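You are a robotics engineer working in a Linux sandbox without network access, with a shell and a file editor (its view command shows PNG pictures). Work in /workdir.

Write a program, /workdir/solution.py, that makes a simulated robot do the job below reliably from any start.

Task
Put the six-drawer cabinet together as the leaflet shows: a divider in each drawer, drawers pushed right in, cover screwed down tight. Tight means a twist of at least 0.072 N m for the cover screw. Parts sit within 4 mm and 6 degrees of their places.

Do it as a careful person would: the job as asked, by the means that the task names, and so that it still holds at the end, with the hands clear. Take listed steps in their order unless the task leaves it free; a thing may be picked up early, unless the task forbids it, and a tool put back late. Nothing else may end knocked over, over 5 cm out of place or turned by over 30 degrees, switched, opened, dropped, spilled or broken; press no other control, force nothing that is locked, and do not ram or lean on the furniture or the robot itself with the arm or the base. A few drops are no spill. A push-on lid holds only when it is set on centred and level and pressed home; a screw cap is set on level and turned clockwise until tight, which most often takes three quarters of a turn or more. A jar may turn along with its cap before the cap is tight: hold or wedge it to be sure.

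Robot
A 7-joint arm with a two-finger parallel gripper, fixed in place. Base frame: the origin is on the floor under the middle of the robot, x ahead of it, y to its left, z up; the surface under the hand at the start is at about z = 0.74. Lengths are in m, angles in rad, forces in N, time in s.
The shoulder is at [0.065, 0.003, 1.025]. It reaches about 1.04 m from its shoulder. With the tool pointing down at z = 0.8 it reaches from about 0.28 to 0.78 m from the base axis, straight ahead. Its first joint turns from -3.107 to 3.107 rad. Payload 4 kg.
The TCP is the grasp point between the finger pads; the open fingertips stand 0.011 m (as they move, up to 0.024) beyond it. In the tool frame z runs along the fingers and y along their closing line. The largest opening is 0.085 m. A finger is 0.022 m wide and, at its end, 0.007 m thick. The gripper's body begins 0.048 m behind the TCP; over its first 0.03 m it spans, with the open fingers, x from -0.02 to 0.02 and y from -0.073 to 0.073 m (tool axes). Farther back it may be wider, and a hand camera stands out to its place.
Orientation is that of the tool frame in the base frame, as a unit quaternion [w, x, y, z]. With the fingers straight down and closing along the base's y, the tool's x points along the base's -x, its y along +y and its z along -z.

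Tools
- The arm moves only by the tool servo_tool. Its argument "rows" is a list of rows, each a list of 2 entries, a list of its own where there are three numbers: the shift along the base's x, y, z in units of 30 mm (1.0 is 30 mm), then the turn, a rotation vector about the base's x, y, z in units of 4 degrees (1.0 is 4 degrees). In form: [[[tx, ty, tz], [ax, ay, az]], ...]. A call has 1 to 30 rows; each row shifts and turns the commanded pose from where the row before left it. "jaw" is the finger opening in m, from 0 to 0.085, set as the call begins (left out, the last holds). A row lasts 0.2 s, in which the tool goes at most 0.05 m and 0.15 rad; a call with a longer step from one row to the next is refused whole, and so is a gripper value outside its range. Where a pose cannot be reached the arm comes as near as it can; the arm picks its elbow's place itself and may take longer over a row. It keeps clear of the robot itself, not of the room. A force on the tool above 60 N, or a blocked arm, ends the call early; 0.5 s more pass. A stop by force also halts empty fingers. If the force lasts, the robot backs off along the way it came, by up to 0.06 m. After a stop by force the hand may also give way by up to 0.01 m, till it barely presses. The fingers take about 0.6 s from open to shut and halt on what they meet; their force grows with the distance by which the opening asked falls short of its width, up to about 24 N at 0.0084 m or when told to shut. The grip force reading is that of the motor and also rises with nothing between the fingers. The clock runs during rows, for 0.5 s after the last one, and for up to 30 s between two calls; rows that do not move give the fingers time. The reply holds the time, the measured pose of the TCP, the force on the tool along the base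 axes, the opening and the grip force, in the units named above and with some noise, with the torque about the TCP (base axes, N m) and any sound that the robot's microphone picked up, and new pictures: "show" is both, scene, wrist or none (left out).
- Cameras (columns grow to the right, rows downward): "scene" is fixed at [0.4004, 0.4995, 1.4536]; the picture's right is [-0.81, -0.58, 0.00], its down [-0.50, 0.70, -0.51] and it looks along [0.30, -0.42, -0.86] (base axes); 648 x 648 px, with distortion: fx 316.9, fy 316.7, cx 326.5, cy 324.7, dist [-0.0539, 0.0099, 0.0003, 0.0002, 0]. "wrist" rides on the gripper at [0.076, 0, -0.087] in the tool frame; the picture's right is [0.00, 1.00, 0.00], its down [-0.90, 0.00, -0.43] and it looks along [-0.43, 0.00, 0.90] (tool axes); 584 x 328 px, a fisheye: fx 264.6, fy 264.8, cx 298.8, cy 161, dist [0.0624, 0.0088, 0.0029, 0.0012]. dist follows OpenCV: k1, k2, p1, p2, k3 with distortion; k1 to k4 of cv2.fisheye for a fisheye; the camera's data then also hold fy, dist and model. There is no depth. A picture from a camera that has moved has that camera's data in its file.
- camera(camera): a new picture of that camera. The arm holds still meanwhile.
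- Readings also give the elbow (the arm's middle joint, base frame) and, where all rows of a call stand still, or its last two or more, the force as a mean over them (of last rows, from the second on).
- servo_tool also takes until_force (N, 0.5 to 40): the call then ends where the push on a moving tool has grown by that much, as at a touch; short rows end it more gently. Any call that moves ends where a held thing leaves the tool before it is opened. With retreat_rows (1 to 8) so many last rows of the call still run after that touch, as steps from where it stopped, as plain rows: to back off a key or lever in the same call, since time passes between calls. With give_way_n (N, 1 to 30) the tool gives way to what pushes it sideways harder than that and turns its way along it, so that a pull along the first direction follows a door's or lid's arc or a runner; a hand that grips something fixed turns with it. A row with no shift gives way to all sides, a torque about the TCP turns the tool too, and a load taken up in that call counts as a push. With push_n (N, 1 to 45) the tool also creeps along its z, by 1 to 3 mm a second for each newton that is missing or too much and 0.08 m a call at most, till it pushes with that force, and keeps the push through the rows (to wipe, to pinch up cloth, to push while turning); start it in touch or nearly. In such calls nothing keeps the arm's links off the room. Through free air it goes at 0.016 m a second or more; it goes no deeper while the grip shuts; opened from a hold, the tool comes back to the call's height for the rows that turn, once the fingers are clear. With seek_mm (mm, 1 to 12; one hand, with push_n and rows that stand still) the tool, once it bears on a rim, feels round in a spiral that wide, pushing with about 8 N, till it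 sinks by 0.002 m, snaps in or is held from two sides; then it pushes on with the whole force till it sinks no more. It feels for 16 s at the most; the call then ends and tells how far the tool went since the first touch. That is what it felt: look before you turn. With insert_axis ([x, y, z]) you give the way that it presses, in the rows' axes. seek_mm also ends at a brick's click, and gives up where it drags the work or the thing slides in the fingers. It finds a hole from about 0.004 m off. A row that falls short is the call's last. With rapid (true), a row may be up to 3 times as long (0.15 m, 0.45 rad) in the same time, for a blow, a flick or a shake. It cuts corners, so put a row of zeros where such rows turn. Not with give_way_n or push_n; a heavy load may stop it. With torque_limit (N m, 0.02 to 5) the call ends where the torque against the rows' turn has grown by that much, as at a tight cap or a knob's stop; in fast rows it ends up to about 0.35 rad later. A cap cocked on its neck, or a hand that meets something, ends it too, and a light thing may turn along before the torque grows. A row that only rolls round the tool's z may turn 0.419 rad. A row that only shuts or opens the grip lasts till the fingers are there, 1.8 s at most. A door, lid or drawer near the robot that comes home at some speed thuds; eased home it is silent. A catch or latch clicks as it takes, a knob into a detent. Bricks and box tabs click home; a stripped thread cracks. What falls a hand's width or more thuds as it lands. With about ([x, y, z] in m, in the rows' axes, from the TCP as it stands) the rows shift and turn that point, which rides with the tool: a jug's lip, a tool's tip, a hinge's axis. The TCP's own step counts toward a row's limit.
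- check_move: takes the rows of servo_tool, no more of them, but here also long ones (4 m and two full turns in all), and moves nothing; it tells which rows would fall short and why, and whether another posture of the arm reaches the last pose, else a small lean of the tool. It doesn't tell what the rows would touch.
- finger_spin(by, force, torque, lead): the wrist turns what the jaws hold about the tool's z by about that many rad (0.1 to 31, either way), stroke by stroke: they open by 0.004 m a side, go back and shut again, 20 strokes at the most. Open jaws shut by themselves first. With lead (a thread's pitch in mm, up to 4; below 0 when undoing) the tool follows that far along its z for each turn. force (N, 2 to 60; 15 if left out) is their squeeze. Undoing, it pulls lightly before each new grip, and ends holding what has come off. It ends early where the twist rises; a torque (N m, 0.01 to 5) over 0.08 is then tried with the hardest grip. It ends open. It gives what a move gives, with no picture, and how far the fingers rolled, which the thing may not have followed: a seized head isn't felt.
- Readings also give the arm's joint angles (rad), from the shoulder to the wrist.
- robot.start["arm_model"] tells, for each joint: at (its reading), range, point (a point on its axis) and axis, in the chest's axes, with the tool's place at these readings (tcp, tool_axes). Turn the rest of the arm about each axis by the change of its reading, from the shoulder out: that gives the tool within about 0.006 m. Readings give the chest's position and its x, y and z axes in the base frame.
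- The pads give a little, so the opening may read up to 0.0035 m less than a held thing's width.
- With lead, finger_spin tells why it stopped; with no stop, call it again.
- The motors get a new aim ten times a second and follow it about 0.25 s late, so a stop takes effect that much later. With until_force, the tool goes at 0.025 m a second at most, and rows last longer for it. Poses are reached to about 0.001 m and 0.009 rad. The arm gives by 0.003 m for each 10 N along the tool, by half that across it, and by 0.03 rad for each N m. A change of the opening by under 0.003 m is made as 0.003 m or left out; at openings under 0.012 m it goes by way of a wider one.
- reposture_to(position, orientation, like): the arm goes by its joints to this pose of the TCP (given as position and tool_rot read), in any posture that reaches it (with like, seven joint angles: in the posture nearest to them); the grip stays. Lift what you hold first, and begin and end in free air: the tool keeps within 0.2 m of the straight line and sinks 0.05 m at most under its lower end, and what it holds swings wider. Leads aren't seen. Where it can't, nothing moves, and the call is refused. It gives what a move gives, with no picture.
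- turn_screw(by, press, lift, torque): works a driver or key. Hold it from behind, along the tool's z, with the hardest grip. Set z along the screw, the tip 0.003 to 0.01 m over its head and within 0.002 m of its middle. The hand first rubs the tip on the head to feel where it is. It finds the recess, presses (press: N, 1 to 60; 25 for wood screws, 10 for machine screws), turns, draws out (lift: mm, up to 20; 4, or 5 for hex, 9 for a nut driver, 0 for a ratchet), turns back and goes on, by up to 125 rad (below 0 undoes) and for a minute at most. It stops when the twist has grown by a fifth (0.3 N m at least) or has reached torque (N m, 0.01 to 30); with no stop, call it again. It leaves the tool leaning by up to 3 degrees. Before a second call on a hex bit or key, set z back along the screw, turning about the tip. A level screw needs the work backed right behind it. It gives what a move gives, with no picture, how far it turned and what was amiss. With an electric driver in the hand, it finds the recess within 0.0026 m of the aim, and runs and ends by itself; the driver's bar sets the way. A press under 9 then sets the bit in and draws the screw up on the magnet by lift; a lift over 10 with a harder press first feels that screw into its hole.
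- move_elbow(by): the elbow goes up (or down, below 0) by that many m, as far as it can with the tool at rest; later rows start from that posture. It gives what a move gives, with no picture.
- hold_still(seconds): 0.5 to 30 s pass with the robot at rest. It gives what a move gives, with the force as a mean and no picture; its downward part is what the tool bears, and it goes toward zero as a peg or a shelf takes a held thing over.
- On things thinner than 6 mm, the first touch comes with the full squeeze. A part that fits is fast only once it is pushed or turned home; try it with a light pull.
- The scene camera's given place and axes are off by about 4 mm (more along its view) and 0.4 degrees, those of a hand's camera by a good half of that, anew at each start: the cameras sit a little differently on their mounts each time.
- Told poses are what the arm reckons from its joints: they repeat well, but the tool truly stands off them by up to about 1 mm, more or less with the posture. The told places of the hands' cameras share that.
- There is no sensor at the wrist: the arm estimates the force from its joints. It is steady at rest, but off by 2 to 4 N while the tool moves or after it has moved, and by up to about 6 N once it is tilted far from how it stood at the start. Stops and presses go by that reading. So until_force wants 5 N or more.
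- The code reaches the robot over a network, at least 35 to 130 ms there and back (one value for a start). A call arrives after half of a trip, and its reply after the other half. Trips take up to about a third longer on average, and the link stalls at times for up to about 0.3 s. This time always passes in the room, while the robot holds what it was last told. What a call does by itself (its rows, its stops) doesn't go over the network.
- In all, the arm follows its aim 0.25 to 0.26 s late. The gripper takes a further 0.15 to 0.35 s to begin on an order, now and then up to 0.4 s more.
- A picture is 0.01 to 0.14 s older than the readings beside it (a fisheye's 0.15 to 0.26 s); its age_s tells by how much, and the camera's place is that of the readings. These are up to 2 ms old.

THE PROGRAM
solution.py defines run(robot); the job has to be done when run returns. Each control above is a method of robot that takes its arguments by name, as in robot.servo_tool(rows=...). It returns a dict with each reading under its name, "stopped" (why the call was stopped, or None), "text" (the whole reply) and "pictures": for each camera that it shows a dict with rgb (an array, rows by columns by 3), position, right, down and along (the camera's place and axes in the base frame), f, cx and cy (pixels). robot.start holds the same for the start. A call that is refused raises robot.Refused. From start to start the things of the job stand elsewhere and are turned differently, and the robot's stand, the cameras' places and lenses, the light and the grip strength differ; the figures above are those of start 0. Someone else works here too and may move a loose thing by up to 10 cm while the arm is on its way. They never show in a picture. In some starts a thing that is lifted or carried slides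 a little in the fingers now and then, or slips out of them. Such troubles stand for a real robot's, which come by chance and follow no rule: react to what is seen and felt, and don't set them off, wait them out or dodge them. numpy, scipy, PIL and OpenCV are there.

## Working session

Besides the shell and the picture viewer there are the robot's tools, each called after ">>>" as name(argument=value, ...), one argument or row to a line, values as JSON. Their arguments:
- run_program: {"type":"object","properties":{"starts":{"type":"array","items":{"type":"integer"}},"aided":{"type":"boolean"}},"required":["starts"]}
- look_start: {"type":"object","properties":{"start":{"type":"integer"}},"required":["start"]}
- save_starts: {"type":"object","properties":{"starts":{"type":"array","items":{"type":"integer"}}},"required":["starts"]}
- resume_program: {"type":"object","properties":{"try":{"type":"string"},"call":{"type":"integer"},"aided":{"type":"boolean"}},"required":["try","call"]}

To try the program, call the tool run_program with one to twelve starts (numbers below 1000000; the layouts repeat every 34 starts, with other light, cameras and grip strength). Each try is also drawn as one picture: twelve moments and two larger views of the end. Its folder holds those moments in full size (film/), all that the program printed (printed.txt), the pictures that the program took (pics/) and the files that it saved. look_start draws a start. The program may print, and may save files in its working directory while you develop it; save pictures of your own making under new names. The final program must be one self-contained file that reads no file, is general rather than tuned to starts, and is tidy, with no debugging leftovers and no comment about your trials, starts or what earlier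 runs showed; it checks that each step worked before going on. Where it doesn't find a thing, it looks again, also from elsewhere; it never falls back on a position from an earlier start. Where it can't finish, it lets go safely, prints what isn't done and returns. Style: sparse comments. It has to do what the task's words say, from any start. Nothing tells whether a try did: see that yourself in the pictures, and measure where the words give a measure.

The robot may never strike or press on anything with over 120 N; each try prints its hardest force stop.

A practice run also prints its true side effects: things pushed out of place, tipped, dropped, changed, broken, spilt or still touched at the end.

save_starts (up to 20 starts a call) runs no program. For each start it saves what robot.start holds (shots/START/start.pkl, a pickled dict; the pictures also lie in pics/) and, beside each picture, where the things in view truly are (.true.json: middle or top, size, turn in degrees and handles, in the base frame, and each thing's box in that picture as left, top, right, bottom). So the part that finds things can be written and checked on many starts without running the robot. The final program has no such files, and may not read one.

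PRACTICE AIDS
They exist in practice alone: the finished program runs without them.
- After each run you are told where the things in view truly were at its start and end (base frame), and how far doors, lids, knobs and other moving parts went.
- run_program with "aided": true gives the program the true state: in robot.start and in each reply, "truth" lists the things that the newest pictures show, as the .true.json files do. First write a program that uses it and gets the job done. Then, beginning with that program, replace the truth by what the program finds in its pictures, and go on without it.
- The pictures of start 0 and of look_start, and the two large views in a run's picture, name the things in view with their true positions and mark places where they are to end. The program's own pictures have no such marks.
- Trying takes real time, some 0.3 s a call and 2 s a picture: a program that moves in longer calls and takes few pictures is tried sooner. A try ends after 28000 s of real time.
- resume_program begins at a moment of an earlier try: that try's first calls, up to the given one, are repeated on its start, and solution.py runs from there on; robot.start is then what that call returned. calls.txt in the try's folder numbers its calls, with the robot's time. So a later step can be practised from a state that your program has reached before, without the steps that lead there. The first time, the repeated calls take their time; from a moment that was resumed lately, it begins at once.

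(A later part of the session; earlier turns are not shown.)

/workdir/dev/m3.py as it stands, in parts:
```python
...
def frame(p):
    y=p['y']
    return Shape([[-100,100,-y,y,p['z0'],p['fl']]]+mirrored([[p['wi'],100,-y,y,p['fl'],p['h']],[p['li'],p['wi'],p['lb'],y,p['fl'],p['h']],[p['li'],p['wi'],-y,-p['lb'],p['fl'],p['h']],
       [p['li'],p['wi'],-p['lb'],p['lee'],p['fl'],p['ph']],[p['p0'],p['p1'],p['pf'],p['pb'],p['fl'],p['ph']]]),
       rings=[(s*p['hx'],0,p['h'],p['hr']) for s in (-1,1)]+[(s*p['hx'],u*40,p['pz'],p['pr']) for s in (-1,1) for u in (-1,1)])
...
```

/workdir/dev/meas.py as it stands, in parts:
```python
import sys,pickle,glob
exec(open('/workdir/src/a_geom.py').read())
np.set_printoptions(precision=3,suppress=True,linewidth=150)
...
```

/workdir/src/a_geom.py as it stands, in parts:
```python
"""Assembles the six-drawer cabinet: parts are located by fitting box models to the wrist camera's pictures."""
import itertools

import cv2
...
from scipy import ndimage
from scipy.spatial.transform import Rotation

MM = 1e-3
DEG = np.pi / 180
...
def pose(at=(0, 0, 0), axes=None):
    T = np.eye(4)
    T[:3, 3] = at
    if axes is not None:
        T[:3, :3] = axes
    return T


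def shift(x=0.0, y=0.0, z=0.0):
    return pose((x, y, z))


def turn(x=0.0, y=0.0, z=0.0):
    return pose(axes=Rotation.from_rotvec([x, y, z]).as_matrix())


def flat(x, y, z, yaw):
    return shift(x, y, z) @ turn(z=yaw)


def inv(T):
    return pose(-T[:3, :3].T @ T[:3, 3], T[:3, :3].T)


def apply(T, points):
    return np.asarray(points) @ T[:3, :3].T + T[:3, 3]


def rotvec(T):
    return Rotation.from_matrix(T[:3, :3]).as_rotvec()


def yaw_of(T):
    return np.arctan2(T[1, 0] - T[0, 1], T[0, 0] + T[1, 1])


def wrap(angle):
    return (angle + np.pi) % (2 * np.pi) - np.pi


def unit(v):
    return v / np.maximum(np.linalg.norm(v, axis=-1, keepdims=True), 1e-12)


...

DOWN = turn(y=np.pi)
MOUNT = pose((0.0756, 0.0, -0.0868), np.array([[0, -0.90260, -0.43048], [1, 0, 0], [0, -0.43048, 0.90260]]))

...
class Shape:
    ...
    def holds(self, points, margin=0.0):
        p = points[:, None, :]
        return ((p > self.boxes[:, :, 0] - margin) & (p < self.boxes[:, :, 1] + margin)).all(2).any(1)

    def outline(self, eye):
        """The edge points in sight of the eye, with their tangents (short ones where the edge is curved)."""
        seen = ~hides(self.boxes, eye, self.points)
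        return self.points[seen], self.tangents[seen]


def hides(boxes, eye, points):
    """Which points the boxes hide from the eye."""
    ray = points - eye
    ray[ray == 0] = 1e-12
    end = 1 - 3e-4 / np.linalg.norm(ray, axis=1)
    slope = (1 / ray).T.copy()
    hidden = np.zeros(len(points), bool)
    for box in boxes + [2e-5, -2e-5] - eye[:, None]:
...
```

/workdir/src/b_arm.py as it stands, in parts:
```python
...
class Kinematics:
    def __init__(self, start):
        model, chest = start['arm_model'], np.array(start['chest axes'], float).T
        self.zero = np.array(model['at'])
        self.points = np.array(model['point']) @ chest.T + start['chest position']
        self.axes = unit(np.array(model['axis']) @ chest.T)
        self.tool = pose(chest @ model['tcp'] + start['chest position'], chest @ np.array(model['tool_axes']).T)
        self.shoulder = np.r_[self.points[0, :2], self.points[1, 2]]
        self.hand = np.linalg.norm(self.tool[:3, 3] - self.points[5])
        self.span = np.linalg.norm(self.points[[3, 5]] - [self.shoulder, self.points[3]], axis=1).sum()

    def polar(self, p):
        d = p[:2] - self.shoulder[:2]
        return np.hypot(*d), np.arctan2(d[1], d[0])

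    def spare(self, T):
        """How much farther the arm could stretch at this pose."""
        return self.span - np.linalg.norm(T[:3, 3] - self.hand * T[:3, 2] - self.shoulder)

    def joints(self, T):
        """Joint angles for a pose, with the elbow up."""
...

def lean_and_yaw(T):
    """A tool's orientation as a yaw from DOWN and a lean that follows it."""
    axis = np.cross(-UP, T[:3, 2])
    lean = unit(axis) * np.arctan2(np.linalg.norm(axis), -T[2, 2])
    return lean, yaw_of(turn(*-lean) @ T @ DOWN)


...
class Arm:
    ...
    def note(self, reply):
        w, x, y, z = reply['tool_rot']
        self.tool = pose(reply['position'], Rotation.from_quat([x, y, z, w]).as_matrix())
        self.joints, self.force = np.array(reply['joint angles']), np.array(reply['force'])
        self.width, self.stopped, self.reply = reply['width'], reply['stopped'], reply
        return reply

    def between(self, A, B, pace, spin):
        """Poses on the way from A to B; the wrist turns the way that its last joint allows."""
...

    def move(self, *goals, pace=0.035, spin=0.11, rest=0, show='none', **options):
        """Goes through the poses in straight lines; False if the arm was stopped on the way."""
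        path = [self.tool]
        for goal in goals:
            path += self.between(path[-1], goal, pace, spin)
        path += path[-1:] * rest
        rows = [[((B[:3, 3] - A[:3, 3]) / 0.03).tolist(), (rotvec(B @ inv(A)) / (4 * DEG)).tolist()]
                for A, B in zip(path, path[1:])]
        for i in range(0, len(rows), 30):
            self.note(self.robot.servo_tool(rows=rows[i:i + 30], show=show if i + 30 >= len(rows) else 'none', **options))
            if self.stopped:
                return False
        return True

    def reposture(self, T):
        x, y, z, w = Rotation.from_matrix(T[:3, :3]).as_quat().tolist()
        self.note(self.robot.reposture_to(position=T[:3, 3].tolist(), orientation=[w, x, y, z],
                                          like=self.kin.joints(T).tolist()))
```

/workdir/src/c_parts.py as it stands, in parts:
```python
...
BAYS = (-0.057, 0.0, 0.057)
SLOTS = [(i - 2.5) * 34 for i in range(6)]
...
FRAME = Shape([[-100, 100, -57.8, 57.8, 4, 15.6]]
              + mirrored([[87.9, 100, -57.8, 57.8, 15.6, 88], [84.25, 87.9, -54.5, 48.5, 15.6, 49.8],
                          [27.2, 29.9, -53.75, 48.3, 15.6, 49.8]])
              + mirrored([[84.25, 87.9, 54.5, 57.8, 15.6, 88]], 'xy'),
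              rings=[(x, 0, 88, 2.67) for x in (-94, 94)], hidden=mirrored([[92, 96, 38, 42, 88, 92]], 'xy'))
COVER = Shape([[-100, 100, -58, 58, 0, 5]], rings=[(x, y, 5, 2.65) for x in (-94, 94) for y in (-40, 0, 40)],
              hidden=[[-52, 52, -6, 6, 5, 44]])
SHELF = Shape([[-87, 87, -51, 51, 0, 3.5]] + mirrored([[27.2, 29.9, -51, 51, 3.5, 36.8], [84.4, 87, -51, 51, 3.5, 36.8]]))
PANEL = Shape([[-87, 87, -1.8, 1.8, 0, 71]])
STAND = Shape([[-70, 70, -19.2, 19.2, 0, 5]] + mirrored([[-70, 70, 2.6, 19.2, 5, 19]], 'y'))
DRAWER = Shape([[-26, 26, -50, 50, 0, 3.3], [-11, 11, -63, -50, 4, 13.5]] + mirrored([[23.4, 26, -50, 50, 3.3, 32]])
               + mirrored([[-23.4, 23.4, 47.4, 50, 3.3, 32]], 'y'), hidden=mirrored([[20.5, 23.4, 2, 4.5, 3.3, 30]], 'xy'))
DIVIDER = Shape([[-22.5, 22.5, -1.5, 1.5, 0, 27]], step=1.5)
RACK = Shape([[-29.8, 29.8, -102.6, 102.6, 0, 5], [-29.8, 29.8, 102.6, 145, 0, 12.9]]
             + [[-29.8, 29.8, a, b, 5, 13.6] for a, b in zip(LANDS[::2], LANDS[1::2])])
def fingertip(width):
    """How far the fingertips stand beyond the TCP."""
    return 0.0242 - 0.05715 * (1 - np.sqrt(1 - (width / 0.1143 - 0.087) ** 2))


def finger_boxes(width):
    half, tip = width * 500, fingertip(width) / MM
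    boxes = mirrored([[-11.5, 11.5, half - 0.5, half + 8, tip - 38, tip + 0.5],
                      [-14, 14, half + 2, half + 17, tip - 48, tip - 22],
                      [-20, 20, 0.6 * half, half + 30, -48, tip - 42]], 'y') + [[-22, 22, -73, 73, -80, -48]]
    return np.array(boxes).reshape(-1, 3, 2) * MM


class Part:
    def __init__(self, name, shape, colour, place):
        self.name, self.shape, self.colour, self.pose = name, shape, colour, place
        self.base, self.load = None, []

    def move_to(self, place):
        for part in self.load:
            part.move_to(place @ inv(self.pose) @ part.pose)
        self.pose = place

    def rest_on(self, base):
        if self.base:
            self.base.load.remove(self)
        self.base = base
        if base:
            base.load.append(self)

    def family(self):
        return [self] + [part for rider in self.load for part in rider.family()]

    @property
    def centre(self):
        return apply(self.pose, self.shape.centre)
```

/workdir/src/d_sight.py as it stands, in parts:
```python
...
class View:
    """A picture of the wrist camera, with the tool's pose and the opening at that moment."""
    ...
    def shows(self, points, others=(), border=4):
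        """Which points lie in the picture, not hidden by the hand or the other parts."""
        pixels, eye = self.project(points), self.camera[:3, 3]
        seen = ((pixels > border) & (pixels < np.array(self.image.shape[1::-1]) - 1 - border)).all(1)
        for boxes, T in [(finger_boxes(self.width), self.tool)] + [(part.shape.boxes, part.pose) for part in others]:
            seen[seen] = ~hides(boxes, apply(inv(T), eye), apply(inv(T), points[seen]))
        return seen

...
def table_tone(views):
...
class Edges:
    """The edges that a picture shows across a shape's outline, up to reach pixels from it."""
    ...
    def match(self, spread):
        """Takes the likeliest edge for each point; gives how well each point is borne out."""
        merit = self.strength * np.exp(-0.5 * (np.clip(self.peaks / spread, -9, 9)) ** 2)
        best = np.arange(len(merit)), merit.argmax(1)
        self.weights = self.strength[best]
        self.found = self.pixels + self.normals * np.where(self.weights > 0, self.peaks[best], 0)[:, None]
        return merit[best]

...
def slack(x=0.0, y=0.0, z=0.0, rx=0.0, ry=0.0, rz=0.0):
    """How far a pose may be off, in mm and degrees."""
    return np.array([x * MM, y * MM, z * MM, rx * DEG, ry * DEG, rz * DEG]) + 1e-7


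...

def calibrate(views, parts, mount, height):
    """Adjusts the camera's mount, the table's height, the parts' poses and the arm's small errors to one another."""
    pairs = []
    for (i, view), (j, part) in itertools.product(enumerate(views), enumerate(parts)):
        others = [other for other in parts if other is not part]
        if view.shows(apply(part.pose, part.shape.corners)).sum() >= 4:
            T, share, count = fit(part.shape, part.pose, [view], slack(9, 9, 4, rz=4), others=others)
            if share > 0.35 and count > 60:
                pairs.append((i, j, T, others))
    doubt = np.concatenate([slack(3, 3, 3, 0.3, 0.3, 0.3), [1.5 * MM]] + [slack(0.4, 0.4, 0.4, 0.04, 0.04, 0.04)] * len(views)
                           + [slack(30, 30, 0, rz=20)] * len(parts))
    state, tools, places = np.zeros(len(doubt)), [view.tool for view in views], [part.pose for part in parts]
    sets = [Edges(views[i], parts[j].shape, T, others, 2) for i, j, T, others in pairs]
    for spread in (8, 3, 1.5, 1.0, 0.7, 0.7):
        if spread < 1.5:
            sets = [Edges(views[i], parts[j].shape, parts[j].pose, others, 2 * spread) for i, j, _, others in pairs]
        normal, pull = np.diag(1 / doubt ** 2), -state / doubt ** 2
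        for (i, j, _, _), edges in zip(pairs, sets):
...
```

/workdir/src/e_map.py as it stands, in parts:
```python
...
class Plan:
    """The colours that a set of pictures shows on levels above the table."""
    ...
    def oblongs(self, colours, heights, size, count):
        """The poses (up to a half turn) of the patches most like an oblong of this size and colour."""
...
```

View /workdir/v/a.png

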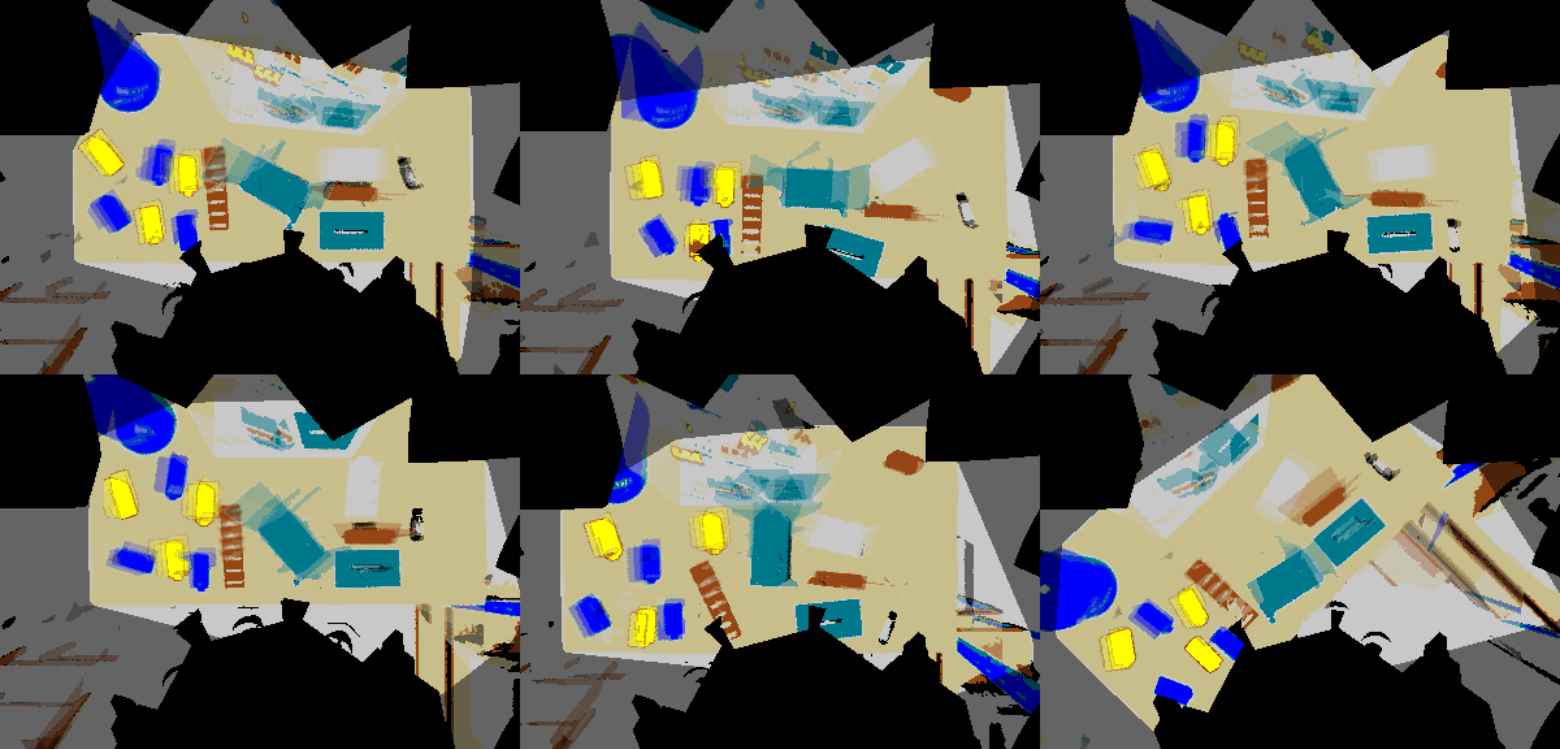

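```bash
cd /workdir && ls runs/006_start0/pics | head -5; head -5 runs/006_start0/calls.txt | cut -c1-200; df -h . | tail -1; python - <<'E'
s=open('src/a_geom.py').read()
s=s.replace("import itertools\n","import copy\nimport itertools\n").replace("from scipy.spatial.transform","from scipy.spatial import cKDTree\nfrom scipy.spatial.transform")
s=s.replace("DOWN = turn(y=np.pi)\n","DOWN, ABOUT = turn(y=np.pi), turn(z=np.pi)\n")
s=s.replace('''        return self.points[seen], self.tangents[seen]

''','''        return self.points[seen], self.tangents[seen]

    def marks(self):
        """The shape with only those edges that tell its front from its back."""
        odd = cKDTree(self.points * [-1, -1, 1]).query(self.points)[0] > 1.8 * MM
        marks = copy.copy(self)
        marks.points, marks.tangents = self.points[odd], self.tangents[odd]
        return marks

''')
open('src/a_geom.py','w').write(s)
s=open('src/d_sight.py').read()
s=s.replace('''def calibrate(''','''def facing(shape, T, views, others=()):
    """By how much the pictures favour the pose over the same turned about."""
    merits = [np.concatenate([Edges(view, shape.marks(), place, others, 2).match(0.8) for view in views])
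              for place in (T, T @ ABOUT)]
    return np.subtract(*[(merit.sum() + 3) / (len(merit) + 10) for merit in merits])


def calibrate(''').replace("[1.5 * MM]]","[0.5 * MM]]")
open('src/d_sight.py','w').write(s)
s=open('src/c_parts.py').read()
a=s.index("class Part:")
s=s[:a]+'''def hand_points(width):
    """Points all over the fingers, the gripper's body and the camera."""
    rear = np.array([[-42, 42, -48, 48, -170, -85], [42, 102, -40, 40, -130, -78]]).reshape(-1, 3, 2) * MM
    return np.concatenate([list(itertools.product(*[np.linspace(a, b, 2 + int((b - a) / 0.02)) for a, b in box]))
                           for box in np.concatenate([finger_boxes(width), rear])])


class Grip:
    """A pinch with the fingertips at a point (mm) of a part, leaning about the closing line."""

    def __init__(self, at, yaw, thick, lean=0, fits=True):
        self.width, self.opening, self.lean = thick * MM, (thick + 15) * MM, lean
        self.fits = fits
        self.pose = flat(*np.array(at) * MM, yaw * DEG) @ turn(y=lean * DEG) @ DOWN @ shift(z=-fingertip(self.width))


def grips(spots, leans, fits=True):
    return [Grip(at, yaw + half, thick, lean, fits) for at, yaw, thick in spots for half in (0, 180) for lean in leans]


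class Kind:
    """What a part looks like from above (colours on levels, outline), and how it can be held."""

    def __init__(self, name, shape, colours, levels, count=1, holds=(), even=True):
        self.name, self.shape, self.colours, self.levels = name, shape, colours, levels
        self.count, self.grips, self.even = count, holds, even
        self.foot = shape.boxes[0] if shape is DRAWER else np.c_[shape.low, shape.high]


SLIGHT, STEEP = range(-20, 21, 10), range(-50, 51, 10)
DRAWER_GRIPS = (grips([((0, -48.7, 18), 0, 2.6)], [0])
                + grips([((0, y, 18), 0, 2.6) for y in (-48.7, 48.7)] + [((0, y, 16), 90, 52) for y in (-25, 0, 25)]
                        + [((x, y, 17), 90, 2.6) for x in (-24.7, 24.7) for y in (-25, 25)], STEEP, False))
SHELF_GRIPS = (grips([((0, 0, 15), 90, 59.8)], SLIGHT)
               + grips([((0, y, 17), 90, 59.8) for y in (-25, 0, 25)] + [((x, 0, 15), 90, 2.7) for x in (-85.7, 85.7)], STEEP, False))
KINDS = {kind.name: kind for kind in [
    Kind('frame', FRAME, ['teal'], (0.015, 0.045), 1, grips([((0, 0, 28), 90, 59.8)], SLIGHT, False), even=False),
    Kind('cover', COVER, ['teal'], (0.003,), 1, grips([((0, 0, 26), 0, 12)], SLIGHT) + grips([((0, 0, 26), 0, 12)], STEEP, False)),
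    Kind('blue drawer', DRAWER, ['blue'], (0.003, 0.028), 3, DRAWER_GRIPS, even=False),
    Kind('yellow drawer', DRAWER, ['yellow'], (0.003, 0.028), 3, DRAWER_GRIPS, even=False),
    Kind('rack', RACK, ['wood', 'grey'], (0.003, 0.015), even=False),
    Kind('shelf', SHELF, ['grey'], (0.003, 0.015), 1, SHELF_GRIPS),
    Kind('stand', STAND, ['wood'], (0.003, 0.015)),
    Kind('back panel', PANEL, ['wood'], (), 1, grips([((0, 0, 46), 0, 3.6)], range(-30, 31, 10))),
    Kind('divider', DIVIDER, ['grey'], (), 6, grips([((0, 0, 13), 0, 3)], [0])),
]}


class Part:
    def __init__(self, name, place, base=None):
        self.name, self.kind, self.shape, self.pose = name, KINDS[name], KINDS[name].shape, place
        self.base, self.load, self.fitted = None, [], False
        self.rest_on(base)

'''+s[s.index("    def move_to"):]
open('src/c_parts.py','w').write(s)
s=open('src/b_arm.py').read()
s=s.replace("        self.zero = np.array(model['at'])\n","        self.range = np.array(model['range'])\n")
s=s.replace('''def lean_and_yaw''','''    def strain(self, T):
        """Grows from zero as a pose nears the arm's limits; over 1 it is hardly within reach."""
        q = self.joints(T)
        margin = np.minimum(q - self.range[:, 0], self.range[:, 1] - q)
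        return max(0, 1 - (self.spare(T) - 0.008) / 0.03, 1 - margin[[1, 3, 5]].min() / 0.25, 0.9 - margin[6] / 0.6)


def lean_and_yaw''').replace("]))\n\n\n    def strain","]))\n\n    def strain").replace("0])])\n\n\n    def strain","0])])\n\n    def strain")
s+='''
    def open(self, width, show='none'):
        self.note(self.robot.servo_tool(rows=[[[0, 0, 0], [0, 0, 0]]], jaw=float(width), show=show))

    def within_reach(self, T):
        """The pose, drawn toward the shoulder as far as the arm needs."""
        while self.kin.spare(T) < 0.012:
            T = pose(0.004 * unit((self.kin.shoulder - T[:3, 3]) * [1, 1, 0])) @ T
        return T

    def route(self, goal, height):
        """Poses that lead up, round the shoulder at the given height and over to the goal."""
        ends = [self.tool, goal]
        (radius_a, bearing_a), (radius_b, bearing_b) = (self.kin.polar(T[:3, 3]) for T in ends)
        above = [self.within_reach(shift(z=max(0, height - T[2, 3])) @ T) for T in ends]
        steps = self.between(*above, 0.04, 0.13)
        for i, T in enumerate(steps[:-1], 1):
            t = i / len(steps)
            radius = self.kin.polar(above[0][:3, 3])[0] * (1 - t) + self.kin.polar(above[1][:3, 3])[0] * t
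            radius -= max(0, radius - 0.55) * min(1, abs(bearing_b - bearing_a) / 0.6) * np.sin(np.pi * t)
            bearing = bearing_a + t * (bearing_b - bearing_a)
            T[:2, 3] = self.kin.shoulder[:2] + radius * np.array([np.cos(bearing), np.sin(bearing)])
        return above[:1] + [self.within_reach(T) for T in steps] + [goal]
'''
s=s.replace("        (radius_a, bearing_a), (radius_b, bearing_b) = (self.kin.polar(T[:3, 3]) for T in ends)\n        above = [self.within_reach(shift(z=max(0, height - T[2, 3])) @ T) for T in ends]\n","        above = [self.within_reach(shift(z=max(0, height - T[2, 3])) @ T) for T in ends]\n        (radius_a, bearing_a), (radius_b, bearing_b) = (self.kin.polar(T[:3, 3]) for T in above)\n").replace("radius = self.kin.polar(above[0][:3, 3])[0] * (1 - t) + self.kin.polar(above[1][:3, 3])[0] * t","radius = radius_a + t * (radius_b - radius_a)").replace("self.between(*above, 0.04, 0.13)","self.between(*above, 0.03, 0.1)").replace("pace=0.035, spin=0.11","pace=0.04, spin=0.11")
open('src/b_arm.py','w').write(s)
E
cat > src/f_cell.py <<'E'


# ---------------------------------------------------------------- looking, taking and putting

class Mishap(Exception):
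    """A step did not go as meant."""


class Bench:
    """The arm with its camera, and what is known of the things on the table."""

    def __init__(self, robot):
        self.robot, self.arm = robot, Arm(robot)
        self.mount, self.height, self.tone, self.plan = MOUNT, 0.74, None, None
        self.parts, self.held, self.hold, self.grip = [], None, None, None

    def named(self, name):
        return [part for part in self.parts if part.name == name]

    def near(self, part):
        return [other for other in self.parts if other is not part and np.linalg.norm(other.centre - part.centre) < 0.3]

    def move(self, *goals, **options):
        arrived = self.arm.move(*goals, **options)
        if self.held:
            self.held.move_to(self.arm.tool @ self.hold)
        return arrived

    def go(self, *goals, **options):
        if not self.move(*goals, **options):
            raise Mishap('the arm was stopped: %s' % self.arm.stopped)

    def look(self, *goals, **options):
        self.go(*goals, rest=2, show='wrist', **options)
        return View(self.arm.reply['pictures']['wrist'], self.arm.width, self.mount)

    def route(self, goal):
        return self.arm.route(goal, self.height + 0.22)

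    def camera_at(self, at, yaw, pitch):
        R = turn(z=yaw) @ turn(y=pitch * DEG) @ DOWN
        return self.arm.within_reach(pose(at - R[:3, :3] @ MOUNT[:3, 3]) @ R)

    def eye_on(self, point, distance, swing=0, pitch=20):
        """The tool's pose that points the camera at a point; swing turns it from the easiest side."""
        yaw = np.pi + self.arm.kin.polar(point)[1] + swing * DEG
        along = (turn(z=yaw) @ turn(y=(pitch - 8) * DEG) @ DOWN @ MOUNT)[:3, 2]
        return self.camera_at(point - distance * along, yaw, pitch)

    def scan(self, offset=0.0):
        """Pictures of the whole table, from high up."""
        views = []
        for bearing, radius, pitch in [(-35, 0.54, 30), (-10, 0.58, 35), (15, 0.58, 35), (38, 0.6, 37), (60, 0.54, 28), (65, 0.38, 16),
                                       (35, 0.48, 22), (20, 0.36, 15), (0, 0.48, 22), (-25, 0.38, 16)]:
            bearing = (bearing + offset) * DEG
            at = np.r_[self.arm.kin.shoulder[:2] + radius * np.array([np.cos(bearing), np.sin(bearing)]), self.height + 0.4]
            goal = self.camera_at(at, np.pi + bearing, pitch)
            if not views:
                self.straighten(goal)
            views.append(self.look(goal, jaw=0.085))
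        if self.tone is None:
            self.tone = table_tone(views)
        self.plan = Plan(views, self.height, self.tone)

    def straighten(self, goal):
        """Goes to a high pose and brings the elbow up there."""
        if self.arm.tool[2, 3] < self.height + 0.28:
            self.go(*self.route(goal))
        if np.abs(self.arm.joints - self.arm.kin.joints(self.arm.tool))[[0, 2]].max() > 0.5:
            self.arm.reposture(goal)

    def candidates(self, name):
        """Where the plan shows things of a kind that are not known yet, the likeliest first."""
        kind, found = KINDS[name], []
        size, middle = kind.foot[:2, 1] - kind.foot[:2, 0], kind.foot[:2].mean(1)
        for spot in self.plan.oblongs(kind.colours, kind.levels, size, kind.count + 3):
            if any(np.linalg.norm((part.centre - spot[:3, 3])[:2]) < 0.035 for part in self.parts):
                continue
            places = [spot @ half @ shift(*-middle) for half in [np.eye(4)] + [ABOUT] * (kind.shape is RACK)]
            views = sorted(self.plan.views, key=lambda view: -view.shows(apply(places[0], kind.shape.corners)).sum())[:4]
            T, share, _ = max((fit(kind.shape, T, views, slack(14, 14, 0, rz=8), others=self.parts) for T in places), key=lambda r: r[1])
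            if not kind.even and kind.shape is not RACK and facing(kind.shape, T, self.plan.views, self.parts) < 0:
                T = T @ ABOUT
            found.append((share, T))
        return sorted(found, key=lambda item: -item[0])

    def clash(self, T, width, part):
        """How much the hand at this pose would run into known parts or into space not seen to be free."""
        points = apply(T, hand_points(width))
        hits = points[:, 2] < self.height + MM
        for other in self.parts:
            hits |= other.shape.holds(apply(inv(other.pose), points), 0 if other is part else 3 * MM)
        return 3 * hits.any() + 0.2 * hits.sum()

    def choose(self, part, seats, fits=True):
        """The best grip and seat for a part, and its cost."""
        options = []
        for grip, seat in itertools.product(part.kind.grips, seats):
            if grip.fits or not fits:
                ends = [part.pose @ grip.pose, seat @ grip.pose]
                strains = [self.arm.kin.strain(shift(z=rise) @ T) for T in ends for rise in (0, 0.06)]
                if max(strains) <= 1:
                    options.append((max(strains) + abs(grip.lean) / 25 + 0.05 * abs(self.arm.kin.joints(ends[0])[6]), grip, seat))
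        options.sort(key=lambda option: option[0])
        options = [(cost + self.clash(part.pose @ grip.pose, grip.opening, part), grip, seat) for cost, grip, seat in options[:40]]
        return min(options, key=lambda option: option[0], default=(np.inf, None, None))

    def measure(self, part, view, doubt, least=0.4):
        """Fits a standing part to a picture and moves it, with what it bears, to where it is seen."""
        T, share, count = fit(part.shape, part.pose, [view], doubt, others=self.near(part))
        if share < least or count < 12:
            raise Mishap('the %s is not where it was' % part.name)
        part.move_to(T)

    def measure_held(self, view, doubt):
        pivot = view.tool @ shift(z=fingertip(self.grip.width) - 0.008)
        T, share, count = fit(self.held.shape, view.tool @ self.hold, [view], doubt, pivot, self.near(self.held))
        if share < 0.35:
            raise Mishap('the %s is not in the hand' % self.held.name)
        self.hold = inv(view.tool) @ T
        self.held.move_to(T)

    def take(self, part, grip):
        view = self.look(*self.route(shift(z=0.055) @ part.pose @ grip.pose), jaw=grip.opening)
        if part.base:
            self.measure(part.base, view, slack(5, 5, 0.5, rz=3))
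            self.measure(part, view, slack(3, 1.5, 0.3, rz=1.5))
        else:
            self.measure(part, view, slack(5, 5, 0.5, rz=3))
        goal = part.pose @ grip.pose
        self.go(shift(z=0.03) @ goal)
        self.go(goal, pace=0.005, rest=1, until_force=8)
        self.go(goal, rest=1)
        self.arm.open(0)
        self.held, self.hold, self.grip = part, inv(self.arm.tool) @ part.pose, grip
        part.rest_on(None)
        self.measure_held(self.look(shift(z=0.035) @ self.arm.tool, pace=0.008), slack(1.5, 1.5, 1.5, 2, 2, 2))

    def release(self, base):
        self.arm.open(self.grip.opening - 0.003)
        self.held.rest_on(base)
        self.held = None

    def tool_for(self, place):
        return place @ inv(self.hold)

    def insert(self, base, seat, depth):
        """Lowers the held part to a seat (a pose on the base) that it enters from so high up."""
        part = self.held
        view = self.look(*self.route(self.tool_for(base.pose @ shift(z=depth + 0.02) @ seat)))
        for doubt in (slack(5, 5, 0.5, rz=3), slack(1.5, 1.5, 0.5, rz=1)):
            self.measure(base, view, doubt)
            self.measure_held(view, slack(1.5, 1, 1.5, 1.5, 2, 1))
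            view = self.look(self.tool_for(base.pose @ shift(z=depth + 0.004) @ seat), pace=0.01)
        self.move(self.tool_for(base.pose @ shift(z=depth - 0.004) @ seat), pace=0.002, until_force=6)
        self.measure_held(self.look(), slack(1.5, 1, 1.5, 1.5, 2, 1))
        self.move(self.tool_for(base.pose @ shift(z=0.001) @ seat), pace=0.004, until_force=6)
        self.measure_held(self.look(), slack(1.5, 1, 1.5, 1.5, 2, 1))
E
cat > src/g_job.py <<'E'


# ---------------------------------------------------------------- the job

class Job(Bench):
    def find(self, name):
        kind = KINDS[name]
        for share, T in self.candidates(name)[:kind.count - len(self.named(name))]:
            if share > 0.3:
                self.parts.append(Part(name, T))

    def survey(self):
        self.scan()
        for name in ('frame', 'cover', 'blue drawer', 'yellow drawer', 'rack', 'shelf', 'stand'):
            self.find(name)
        self.frame = self.named('frame')[0]
        close = [self.look(*self.route(self.eye_on(self.frame.centre, 0.27, swing, pitch))) for swing, pitch in ((-110, 10), (-40, 25), (40, 25), (110, 10))]
        self.mount, self.height = calibrate(self.plan.views + close, self.parts, self.mount, self.height)
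        if facing(FRAME, self.frame.pose, close) < 0:
            self.frame.pose = self.frame.pose @ ABOUT
        self.plan = Plan(self.plan.views, self.height, self.tone)
        stand, rack = self.named('stand')[0], self.named('rack')[0]
        self.parts.append(Part('back panel', stand.pose @ shift(z=0.005), stand))
        self.parts += [Part('divider', rack.pose @ shift(0, y * MM, 0.005), rack) for y in SLOTS]

    def install(self, name, base, seat, depth, push=0):
        options = []
        for part in self.named(name):
            if not part.fitted:
                seats = [base.pose @ seat] + [base.pose @ seat @ ABOUT] * part.kind.even
                options.append((*self.choose(part, seats), part))
        cost, grip, place, part = min(options, key=lambda option: option[0])
        if grip is None:
            raise Mishap('out of reach')
        seat = inv(base.pose) @ place
        self.take(part, grip)
        self.insert(base, seat, depth)
        if push:
            self.move(self.tool_for(base.pose @ shift(y=push, z=0.001) @ seat), pace=0.002, rest=1, until_force=6)
        self.release(base)
        part.fitted = True
        view = self.look(shift(z=0.05) @ self.arm.tool, pace=0.015)
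        self.measure(base, view, slack(2, 2, 0.5, rz=1.5))
        part.pose = base.pose @ shift(y=push) @ seat
        self.measure(part, view, slack(2, 3, 1, rz=1.5), 0.3)
        return part

    def row(self, name, floor):
        drawers = [self.install(name, self.frame, shift(x, -0.006, floor), 0.034, 0.005) for x in BAYS]
        for drawer in drawers:
            self.install('divider', drawer, shift(z=0.0033), 0.029)

    def assemble(self):
        self.survey()
        self.install('back panel', self.frame, shift(0, 0.0513, 0.0156), 0.0724)
        self.row('blue drawer', 0.0156)
        self.install('shelf', self.frame, shift(0, -0.0026, 0.0498), 0.04)
        self.row('yellow drawer', 0.0533)
        self.install('cover', self.frame, shift(z=0.088), 0.005)


def run(robot):
    Job(robot).assemble()
E
cat > dev/wrap.py <<'E'


# ---- dev logging
import pickle, traceback, time
LOG = []; LINES = []; CALL = [0]; TRUTH = [None]; NOW = [0]
def say(*a): LINES.append('%4d %5.0f ' % (CALL[0], NOW[0]) + ' '.join(str(x) for x in a))
def six(D): return '(%.1f %.1f %.1f | %.1f %.1f %.1f)' % (*(D[:3, 3] * 1e3), *(rotvec(D) / DEG))
SHN = {id(v): k for k, v in list(globals().items()) if isinstance(v, Shape)}
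class Spy:
    def __init__(s, r): s.r = r; s.start = r.start; s.Refused = r.Refused
    def __getattr__(s, n):
        f = getattr(s.r, n)
        def g(**k):
            try: rep = f(**k)
            except s.Refused as e: say('REFUSED', n, str(e)[:200]); raise
            CALL[0] += 1; NOW[0] = rep.get('time', NOW[0])
            if rep.get('truth'): TRUTH[0] = rep['truth']; LOG.append(('truth', CALL[0], rep['truth']))
            for p in (rep.get('pictures') or {}).values(): p['call'] = CALL[0]
            extra = [l for l in rep.get('text', '').split('\n') if not l.startswith(('time', 'position', 'tool_rot', 'force:', 'torque:', 'width', 'grasp_force', 'joint angles', 'elbow', 'chest', 'truth', 'pictures', 'picture')) and l.strip()]
            if rep.get('stopped') or extra: say('  !', n, rep.get('stopped'), '|'.join(extra)[:330])
            LOG.append(('call', CALL[0], n, k, {a: b for a, b in rep.items() if a not in ('pictures', 'truth', 'text')}))
            return rep
        return g
_View = View.__init__
def _vi(s, picture, *a, **k):
    _View(s, picture, *a, **k); s.call = picture.get('call', 0)
    LOG.append(('view', s.call, {a: b for a, b in picture.items() if a != 'rgb'}, s.width))
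View.__init__ = _vi
_fit = fit; QUIET = [0]
def fit(shape, T, views, doubt, pivot=None, others=(), **k):
    r = _fit(shape, T, views, doubt, pivot, others, **k); P = T if pivot is None else pivot
    if not QUIET[0]:
        say('   fit', len(LOG), SHN.get(id(shape)), 'held' if pivot is not None else '', six(inv(P) @ r[0] @ inv(T) @ P), '%.2f/%d' % r[1:3])
        LOG.append(('fit', CALL[0], SHN.get(id(shape)), T, [(v.call, v.camera) for v in views], doubt, pivot, [(SHN.get(id(o.shape)), o.pose) for o in others], r))
    return r
def quiet(f):
    def g(*a, **k):
        QUIET[0] += 1
        try: return f(*a, **k)
        finally: QUIET[0] -= 1
    return g
_cal = quiet(calibrate)
def calibrate(*a):
    r = _cal(*a); say('calibrate', six(inv(MOUNT) @ r[0]), round(r[1], 4)); return r
_facing = facing
def facing(shape, *a):
    r = _facing(shape, *a)
    if not QUIET[0]: say('   facing', SHN.get(id(shape)), round(r, 2))
    return r
_cand = quiet(Bench.candidates)
def _c(s, name, *a):
    r = _cand(s, name, *a); say('cand', name, ' '.join('%.2f(%.0f,%.0f,%.0f)' % (q[0], q[1][0, 3] * 1e3, q[1][1, 3] * 1e3, yaw_of(q[1]) / DEG) for q in r)); return r
Bench.candidates = _c
_move = Arm.move
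def _m(s, *g, **k):
    r = _move(s, *g, **k)
    if g and VERBOSE: say('   mv', 'err', six(inv(pose(g[-1][:3, 3])) @ s.tool @ inv(pose(axes=g[-1][:3, :3]))), 'z%.1f' % (s.tool[2, 3] * 1e3 - 740), 'F', s.force.round(1).tolist(), 'w%.1f' % (s.width * 1e3), 'q%.1f %.1f' % (s.joints[2], s.joints[6]))
    return r
Arm.move = _m
def trace(cls, n):
    f = getattr(cls, n)
    def g(s, *a, **k):
        say(n, *[x.name if isinstance(x, Part) else x if isinstance(x, str) else 'lean%d w%.0f' % (x.lean, x.width * 1e3) if isinstance(x, Grip) else '' for x in a])
        try: r = f(s, *a, **k)
        except Mishap as e: say('  MISHAP in', n, e); raise
        if n == 'install' and isinstance(r, Part): say('  => ', r.name, six(inv(r.base.pose) @ r.pose))
        return r
    setattr(cls, n, g)
for n in ('scan', 'take', 'insert', 'release', 'install', 'fetch', 'relocate', 'recover', 'set_down', 'screw_in', 'tighten', 'shift_frame', 'mend'):
    if hasattr(Job, n): trace(Job, n)
_run = run
def run(robot):
    t = time.process_time()
    try: (MAIN if 'MAIN' in globals() else _run)(Spy(robot))
    except Exception: say(traceback.format_exc()[-900:]); print(LINES[-1][-200:])
    say('cpu', round(time.process_time() - t))
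    open('log.txt', 'w').write('\n'.join(LINES) + '\n'); pickle.dump(LOG, open('log.pkl', 'wb'))
E
cat > build.sh <<'E'
#!/bin/bash
# build.sh final | dev [extra.py]
cd /workdir
if [ "$1" = final ]; then cat src/*.py > solution.py; else (cat src/*.py; echo "VERBOSE = ${V:-0}"; cat dev/wrap.py $2) > solution.py; fi
python -c "import ast;ast.parse(open('solution.py').read())" && wc -l solution.py
E
chmod +x build.sh; V=1 ./build.sh dev; python -c "import solution"
```

```text
000_scene.json
000_scene.png
000_wrist.json
000_wrist.png
003_wrist.json
1 8.0 s reposture_to
2 9.2 s servo_tool
3 11.6 s servo_tool
4 14.1 s servo_tool
5 16.5 s servo_tool
/dev/vda        252G  1.7G   80G   3% /
925 solution.py
```

>>> run_program(
  starts=[2],
  aided=true,
)

```text
start 2: the program ran to its end; ended at 221 s after 95 calls; force stops 0; side effects: none; picture: runs/007_start2/film.png
truly, at the start (base frame, m): cabinet frame middle [0.597, 0.009, 0.786], turned -152.0 degrees; cabinet back panel middle [0.536, -0.246, 0.78], turned -91.0 degrees; cabinet shelf middle [0.646, -0.247, 0.758], turned -85.0 degrees; blue plastic drawer middle [0.438, 0.269, 0.756], turned 105.0 degrees; white divider middle [0.425, 0.173, 0.758], turned -88.0 degrees; blue plastic drawer middle [0.441, 0.497, 0.756], turned 170.0 degrees; white divider middle [0.459, 0.175, 0.758], turned -88.0 degrees; blue plastic drawer middle [0.704, 0.366, 0.756], turned -91.0 degrees; white divider middle [0.493, 0.176, 0.758], turned -88.0 degrees; yellow plastic drawer middle [0.487, 0.358, 0.756], turned -82.0 degrees; white divider middle [0.527, 0.178, 0.758], turned -88.0 degrees; yellow plastic drawer middle [0.697, 0.28, 0.756], turned -92.0 degrees; white divider middle [0.561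, 0.179, 0.758], turned -88.0 degrees; yellow plastic drawer middle [0.617, 0.483, 0.756], turned -70.0 degrees; white divider middle [0.595, 0.18, 0.758], turned -88.0 degrees; cabinet cover middle [0.432, -0.259, 0.762], turned -86.0 degrees
truly, at the end (base frame, m): cabinet frame middle [0.598, 0.009, 0.786], turned -152.0 degrees; cabinet back panel middle [0.68, -0.07, 0.742], turned 29.0 degrees; cabinet shelf middle [0.646, -0.247, 0.758], turned -85.0 degrees; blue plastic drawer middle [0.594, 0.015, 0.772], turned -153.0 degrees; white divider middle [0.636, 0.06, 0.761], turned -150.0 degrees; blue plastic drawer middle [0.645, 0.043, 0.772], turned -152.0 degrees; white divider middle [0.459, 0.175, 0.758], turned -88.0 degrees; blue plastic drawer middle [0.543, -0.01, 0.772], turned -153.0 degrees; white divider middle [0.493, 0.176, 0.758], turned -88.0 degrees; yellow plastic drawer middle [0.487, 0.358, 0.756], turned -82.0 degrees; white divider middle [0.527, 0.178, 0.758], turned -88.0 degrees; yellow plastic drawer middle [0.697, 0.28, 0.756], turned -92.0 degrees; white divider middle [0.561, 0.179, 0.758], turned -88.0 degrees; yellow plastic drawer middle [0.617, 0.483, 0.756], turned -70.0 degrees; white divider middle [0.595, 0.18, 0.758], turned -88.0 degrees; cabinet cover middle [0.432, -0.259, 0.762], turned -86.0 degrees
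~~~~~^^^^^^^^^^^^^^^^^^^^^^^^^^^^^^^^^^^^^^^^^
  File "solution.py", line 738, in measure
    raise Mishap('the %s is not where it was' % part.name)
<run_path>.Mishap: the divider is not where it was
```

```bash
cd /workdir; cut -c1-210 runs/007_start2/log.txt | sed -n '11,105p'
```

```text
   6    17   ! servo_tool None mean force: [-0.35, -0.76, -0.72]|joints allow a turn about the tool's z of: [4.014, -4.014]
   6    17    mv err (0.5 0.1 -0.2 | -0.2 0.2 -0.1) z285.0 F [-0.3, -1.5, -0.8] w85.2 q-0.2 -0.2
   7    20   ! servo_tool None mean force: [-0.49, -0.56, -2.37]|joints allow a turn about the tool's z of: [3.142, -4.014]
   7    20    mv err (-0.4 -0.2 0.3 | -0.1 -0.1 0.1) z288.2 F [-0.5, -0.8, -2.7] w85.2 q-0.4 -0.2
   8    22   ! servo_tool None mean force: [-2.72, -0.2, -2.68]|joints allow a turn about the tool's z of: [3.491, -2.967]
   8    22    mv err (0.7 -0.1 0.4 | 0.3 0.0 -0.2) z296.1 F [-2.9, 0.4, -2.9] w85.2 q-0.4 0.1
   9    24   ! servo_tool None mean force: [-0.34, 0.3, -3.29]|joints allow a turn about the tool's z of: [2.967, -3.142]
   9    24    mv err (0.4 0.1 -0.6 | -0.3 0.1 0.2) z290.6 F [-0.7, 0.7, -3.1] w85.2 q-0.2 -0.0
  10    26   ! servo_tool None mean force: [-0.13, -0.47, -2.41]|joints allow a turn about the tool's z of: [3.142, -3.142]
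  10    26    mv err (-0.6 -0.0 0.1 | 0.2 -0.0 -0.1) z296.7 F [0.2, -0.1, -2.7] w85.2 q-0.1 0.0
  11    28   ! servo_tool None mean force: [-0.4, 0.02, -2.51]|joints allow a turn about the tool's z of: [3.142, -3.142]
  11    28    mv err (0.1 -0.5 -0.0 | 0.1 -0.0 0.0) z291.2 F [-1.2, 0.2, -2.5] w85.2 q0.1 0.0
  12    30   ! servo_tool None mean force: [1.52, 0.66, -3.04]|joints allow a turn about the tool's z of: [2.967, -4.538]
  12    30    mv err (-0.6 0.3 0.3 | -0.1 0.3 0.3) z296.0 F [2.4, 0.6, -3.3] w85.2 q0.3 -0.1
  12    30 cand frame 0.52(601,11,-152) 0.18(437,-266,92)
  12    30 cand cover 0.64(436,-260,94)
  12    30 cand blue drawer 0.58(433,268,105) 0.58(712,368,-91) 0.55(439,491,170) 0.20(867,389,-101) 0.18(857,494,3) 0.12(905,568,150)
  12    30 cand yellow drawer 0.65(705,280,-91) 0.62(623,487,-69) 0.62(494,359,-82)
  12    30 cand rack 0.60(511,178,-88) 0.28(313,47,-180) 0.26(200,-311,-90) 0.13(171,-177,-110)
  12    30 cand shelf 0.49(650,-249,96) 0.21(262,-287,0) 0.16(148,-159,150) 0.13(274,-17,148)
  12    30 cand stand 0.60(538,-247,89) 0.35(906,-432,68) 0.29(494,151,3) 0.22(593,189,3)
  13    41   ! servo_tool None mean force: [0.37, 0.48, -1.45]|joints allow a turn about the tool's z of: [1.92, -5.585]
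  13    41    mv err (0.2 0.6 -0.6 | -0.0 0.1 -0.3) z196.4 F [0.1, 0.3, -1.2] w85.2 q0.4 -1.8
  14    45   ! servo_tool None mean force: [-0.15, -0.35, -1.72]|joints allow a turn about the tool's z of: [3.142, -4.712]
  14    45    mv err (0.1 0.4 -0.3 | 0.2 -0.0 0.2) z204.1 F [-0.3, -0.2, -1.4] w85.2 q0.2 -1.1
  15    50   ! servo_tool None mean force: [-1.32, 0.66, -1.58]|joints allow a turn about the tool's z of: [4.538, -3.142]
  15    50    mv err (0.1 -0.5 0.9 | -0.0 -0.3 0.1) z205.3 F [-1.2, 0.8, -1.5] w85.2 q-0.6 0.8
  16    54   ! servo_tool None mean force: [-0.91, -0.11, -2.79]|joints allow a turn about the tool's z of: [5.411, -1.92]
  16    54    mv err (0.4 0.0 -0.1 | -0.1 -0.1 -0.2) z196.9 F [-1.1, -0.3, -2.5] w85.2 q-0.8 1.6
  16    54 calibrate (0.0 1.1 1.2 | -0.1 -0.1 0.4) 0.7395
  16    54    facing FRAME 0.47
  16    54 install back panel frame  
  16    54 take back panel lean0 w4
  17    66   ! servo_tool None joints allow a turn about the tool's z of: [3.142, -4.189]
  18    69   ! servo_tool None mean force: [1.22, 1.28, -1.38]|joints allow a turn about the tool's z of: [2.618, -4.887]
  18    69    mv err (-0.9 0.0 -1.0 | -0.0 -0.2 0.0) z128.6 F [1.0, 1.5, -1.0] w19.2 q0.2 -1.0
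  18    69    fit 51 STAND  (1.0 0.2 -0.0 | 0.0 0.0 0.0) 0.81/229
  18    69    fit 52 PANEL  (-0.0 0.5 -0.0 | -0.0 -0.0 -0.1) 0.88/137
  19    70   ! servo_tool None joints allow a turn about the tool's z of: [2.618, -4.887]
  19    70    mv err (0.8 -0.4 0.7 | -0.1 -0.2 0.1) z105.3 F [0.7, 0.6, -0.7] w19.2 q0.1 -1.0
  20    72   ! servo_tool None joints allow a turn about the tool's z of: [2.618, -4.887]
  20    72    mv err (0.0 0.2 -1.1 | 0.3 0.2 0.1) z73.5 F [1.0, -0.6, -0.8] w19.2 q0.1 -1.0
  21    73   ! servo_tool None joints allow a turn about the tool's z of: [2.618, -4.887]
  21    73    mv err (-0.3 0.4 1.0 | -0.5 0.0 0.1) z75.6 F [0.8, 1.0, -0.6] w19.2 q0.1 -1.0
  22    75   ! servo_tool None mean force: [0.88, 1.06, -0.57]|joints allow a turn about the tool's z of: [2.618, -4.887]
  23    77   ! servo_tool None mean force: [-0.05, 2.13, -1.05]|joints allow a turn about the tool's z of: [2.618, -4.887]
  23    77    mv err (-0.1 -0.3 -0.1 | 0.0 0.2 -0.0) z110.5 F [0.0, 2.1, -1.1] w4.0 q0.1 -1.0
  23    77    fit 64 PANEL held (-0.0 1.0 0.7 | 0.2 -1.0 0.2) 0.73/163
  23    77 insert frame  
  24    83   ! servo_tool None mean force: [-0.07, 0.44, -1.75]|joints allow a turn about the tool's z of: [4.189, -3.142]
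  24    83    mv err (0.1 0.4 -0.3 | 0.1 0.4 -0.6) z179.0 F [-0.1, 0.2, -1.4] w4.0 q-0.4 0.4
  24    83    fit 68 FRAME  (0.2 0.2 0.6 | -0.0 -0.0 0.0) 0.78/751
  24    83    fit 69 PANEL held (-0.0 -0.6 0.1 | 0.7 -0.2 -0.2) 0.85/143
  25    84   ! servo_tool None mean force: [-0.28, 0.49, -1.14]|joints allow a turn about the tool's z of: [4.189, -3.142]
  25    84    mv err (0.3 -0.0 0.1 | -0.2 -0.4 0.1) z164.2 F [-0.4, 0.0, -1.0] w4.0 q-0.3 0.4
  25    84    fit 73 FRAME  (0.1 0.1 -0.1 | -0.0 0.0 0.0) 0.79/695
  25    84    fit 74 PANEL held (-0.0 -0.0 0.3 | 0.1 -0.5 -0.0) 0.81/89
  26    86   ! servo_tool None mean force: [-0.65, 0.61, -0.59]|joints allow a turn about the tool's z of: [4.189, -3.142]
  26    86    mv err (-0.0 0.3 -0.3 | 0.1 -0.1 0.1) z164.0 F [-0.8, 0.7, -0.6] w4.0 q-0.3 0.4
  27    87   ! servo_tool None joints allow a turn about the tool's z of: [4.189, -3.142]
  27    87    mv err (-0.3 0.2 0.3 | 0.1 -0.1 0.1) z156.6 F [0.0, 0.7, -1.2] w4.0 q-0.3 0.4
  28    88   ! servo_tool None mean force: [-0.04, 0.66, -1.21]|joints allow a turn about the tool's z of: [4.189, -3.142]
  28    88    fit 83 PANEL held (-0.0 0.0 0.2 | -0.1 -0.3 0.0) 0.81/94
  29    91   ! servo_tool stopped in row 11: the force on the tool changed by as much as was asked; the commanded pose now lies on the row's line, as far along as the tool got joints allow a turn about the tool
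  29    91    mv err (0.6 0.0 32.7 | -0.0 -0.0 -0.0) z121.9 F [0.6, 1.5, -2.0] w4.0 q-0.3 0.4
  30    92   ! servo_tool None mean force: [1.81, 2.04, -2.57]|joints allow a turn about the tool's z of: [4.363, -3.142]
  30    92    fit 89 PANEL held (-0.0 -0.3 -0.0 | 0.6 0.0 -0.5) 0.66/133
  30    92 release frame
  31    93   ! servo_tool None mean force: [1.06, 1.05, -2.73]|joints allow a turn about the tool's z of: [4.363, -3.142]
  32    95   ! servo_tool None mean force: [-1.07, -0.56, -1.83]|joints allow a turn about the tool's z of: [4.189, -3.142]
  32    95    mv err (0.2 0.1 -0.4 | -0.1 -0.0 -0.0) z171.9 F [-0.9, -0.6, -2.2] w16.0 q-0.3 0.4
  32    95    fit 95 FRAME  (0.1 -0.0 -0.0 | -0.0 0.0 0.0) 0.78/819
  32    95    fit 96 PANEL  (-0.0 0.7 0.1 | -0.0 -0.0 -0.0) 0.58/143
  32    95   =>  back panel (-0.0 52.0 15.7 | -0.0 -0.0 -0.0)
  32    95 install blue drawer frame   
  32    95 take blue drawer lean0 w3
  33   102   ! servo_tool None mean force: [0.65, 0.58, -0.41]|joints allow a turn about the tool's z of: [2.094, -4.538]
  33   102    mv err (-0.2 -0.3 -0.2 | -0.1 0.0 0.3) z96.4 F [0.7, 0.6, 0.1] w16.0 q-0.2 -1.2
  33   102    fit 100 DRAWER  (1.0 1.4 -0.2 | 0.0 0.0 -0.2) 0.77/366
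  34   103   ! servo_tool None joints allow a turn about the tool's z of: [2.094, -4.538]
  34   103    mv err (-0.3 0.4 0.0 | -0.2 0.0 0.0) z71.4 F [-1.6, -0.4, -1.5] w16.0 q-0.2 -1.2
  35   105   ! servo_tool None joints allow a turn about the tool's z of: [2.094, -4.538]
  35   105    mv err (-0.2 -0.3 0.4 | -0.1 0.0 0.0) z41.8 F [-0.7, 0.4, -0.5] w16.0 q-0.2 -1.2
  36   106   ! servo_tool None joints allow a turn about the tool's z of: [2.094, -4.538]
  36   106    mv err (-0.2 -0.2 -0.4 | -0.1 0.0 0.0) z41.0 F [-0.7, 1.0, -0.3] w16.0 q-0.2 -1.2
  37   107   ! servo_tool None mean force: [-0.44, 0.74, -0.76]|joints allow a turn about the tool's z of: [2.094, -4.538]
  38   109   ! servo_tool None mean force: [-0.37, 0.88, -0.66]|joints allow a turn about the tool's z of: [2.094, -4.538]
  38   109    mv err (0.3 0.1 0.7 | -0.3 0.3 -0.0) z76.7 F [-0.3, 0.8, -0.7] w2.8 q-0.2 -1.2
  38   109    fit 112 DRAWER held (-0.2 0.8 0.0 | 0.0 0.4 -0.2) 0.77/282
  38   109 insert frame  
  39   115   ! servo_tool None mean force: [0.58, 2.86, -1.52]|joints allow a turn about the tool's z of: [4.014, -3.316]
  39   115    mv err (-0.3 0.9 -0.7 | 0.2 0.1 -0.2) z110.7 F [0.2, 3.3, -1.0] w2.8 q-0.3 0.1
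  39   115    fit 116 FRAME  (0.4 0.5 0.2 | 0.0 0.0 0.0) 0.77/214
  39   115    fit 117 DRAWER held (0.1 0.0 -0.2 | 0.1 -0.2 -0.1) 0.68/238
  40   116   ! servo_tool None mean force: [1.28, 1.1, -0.54]|joints allow a turn about the tool's z of: [4.014, -3.316]
```

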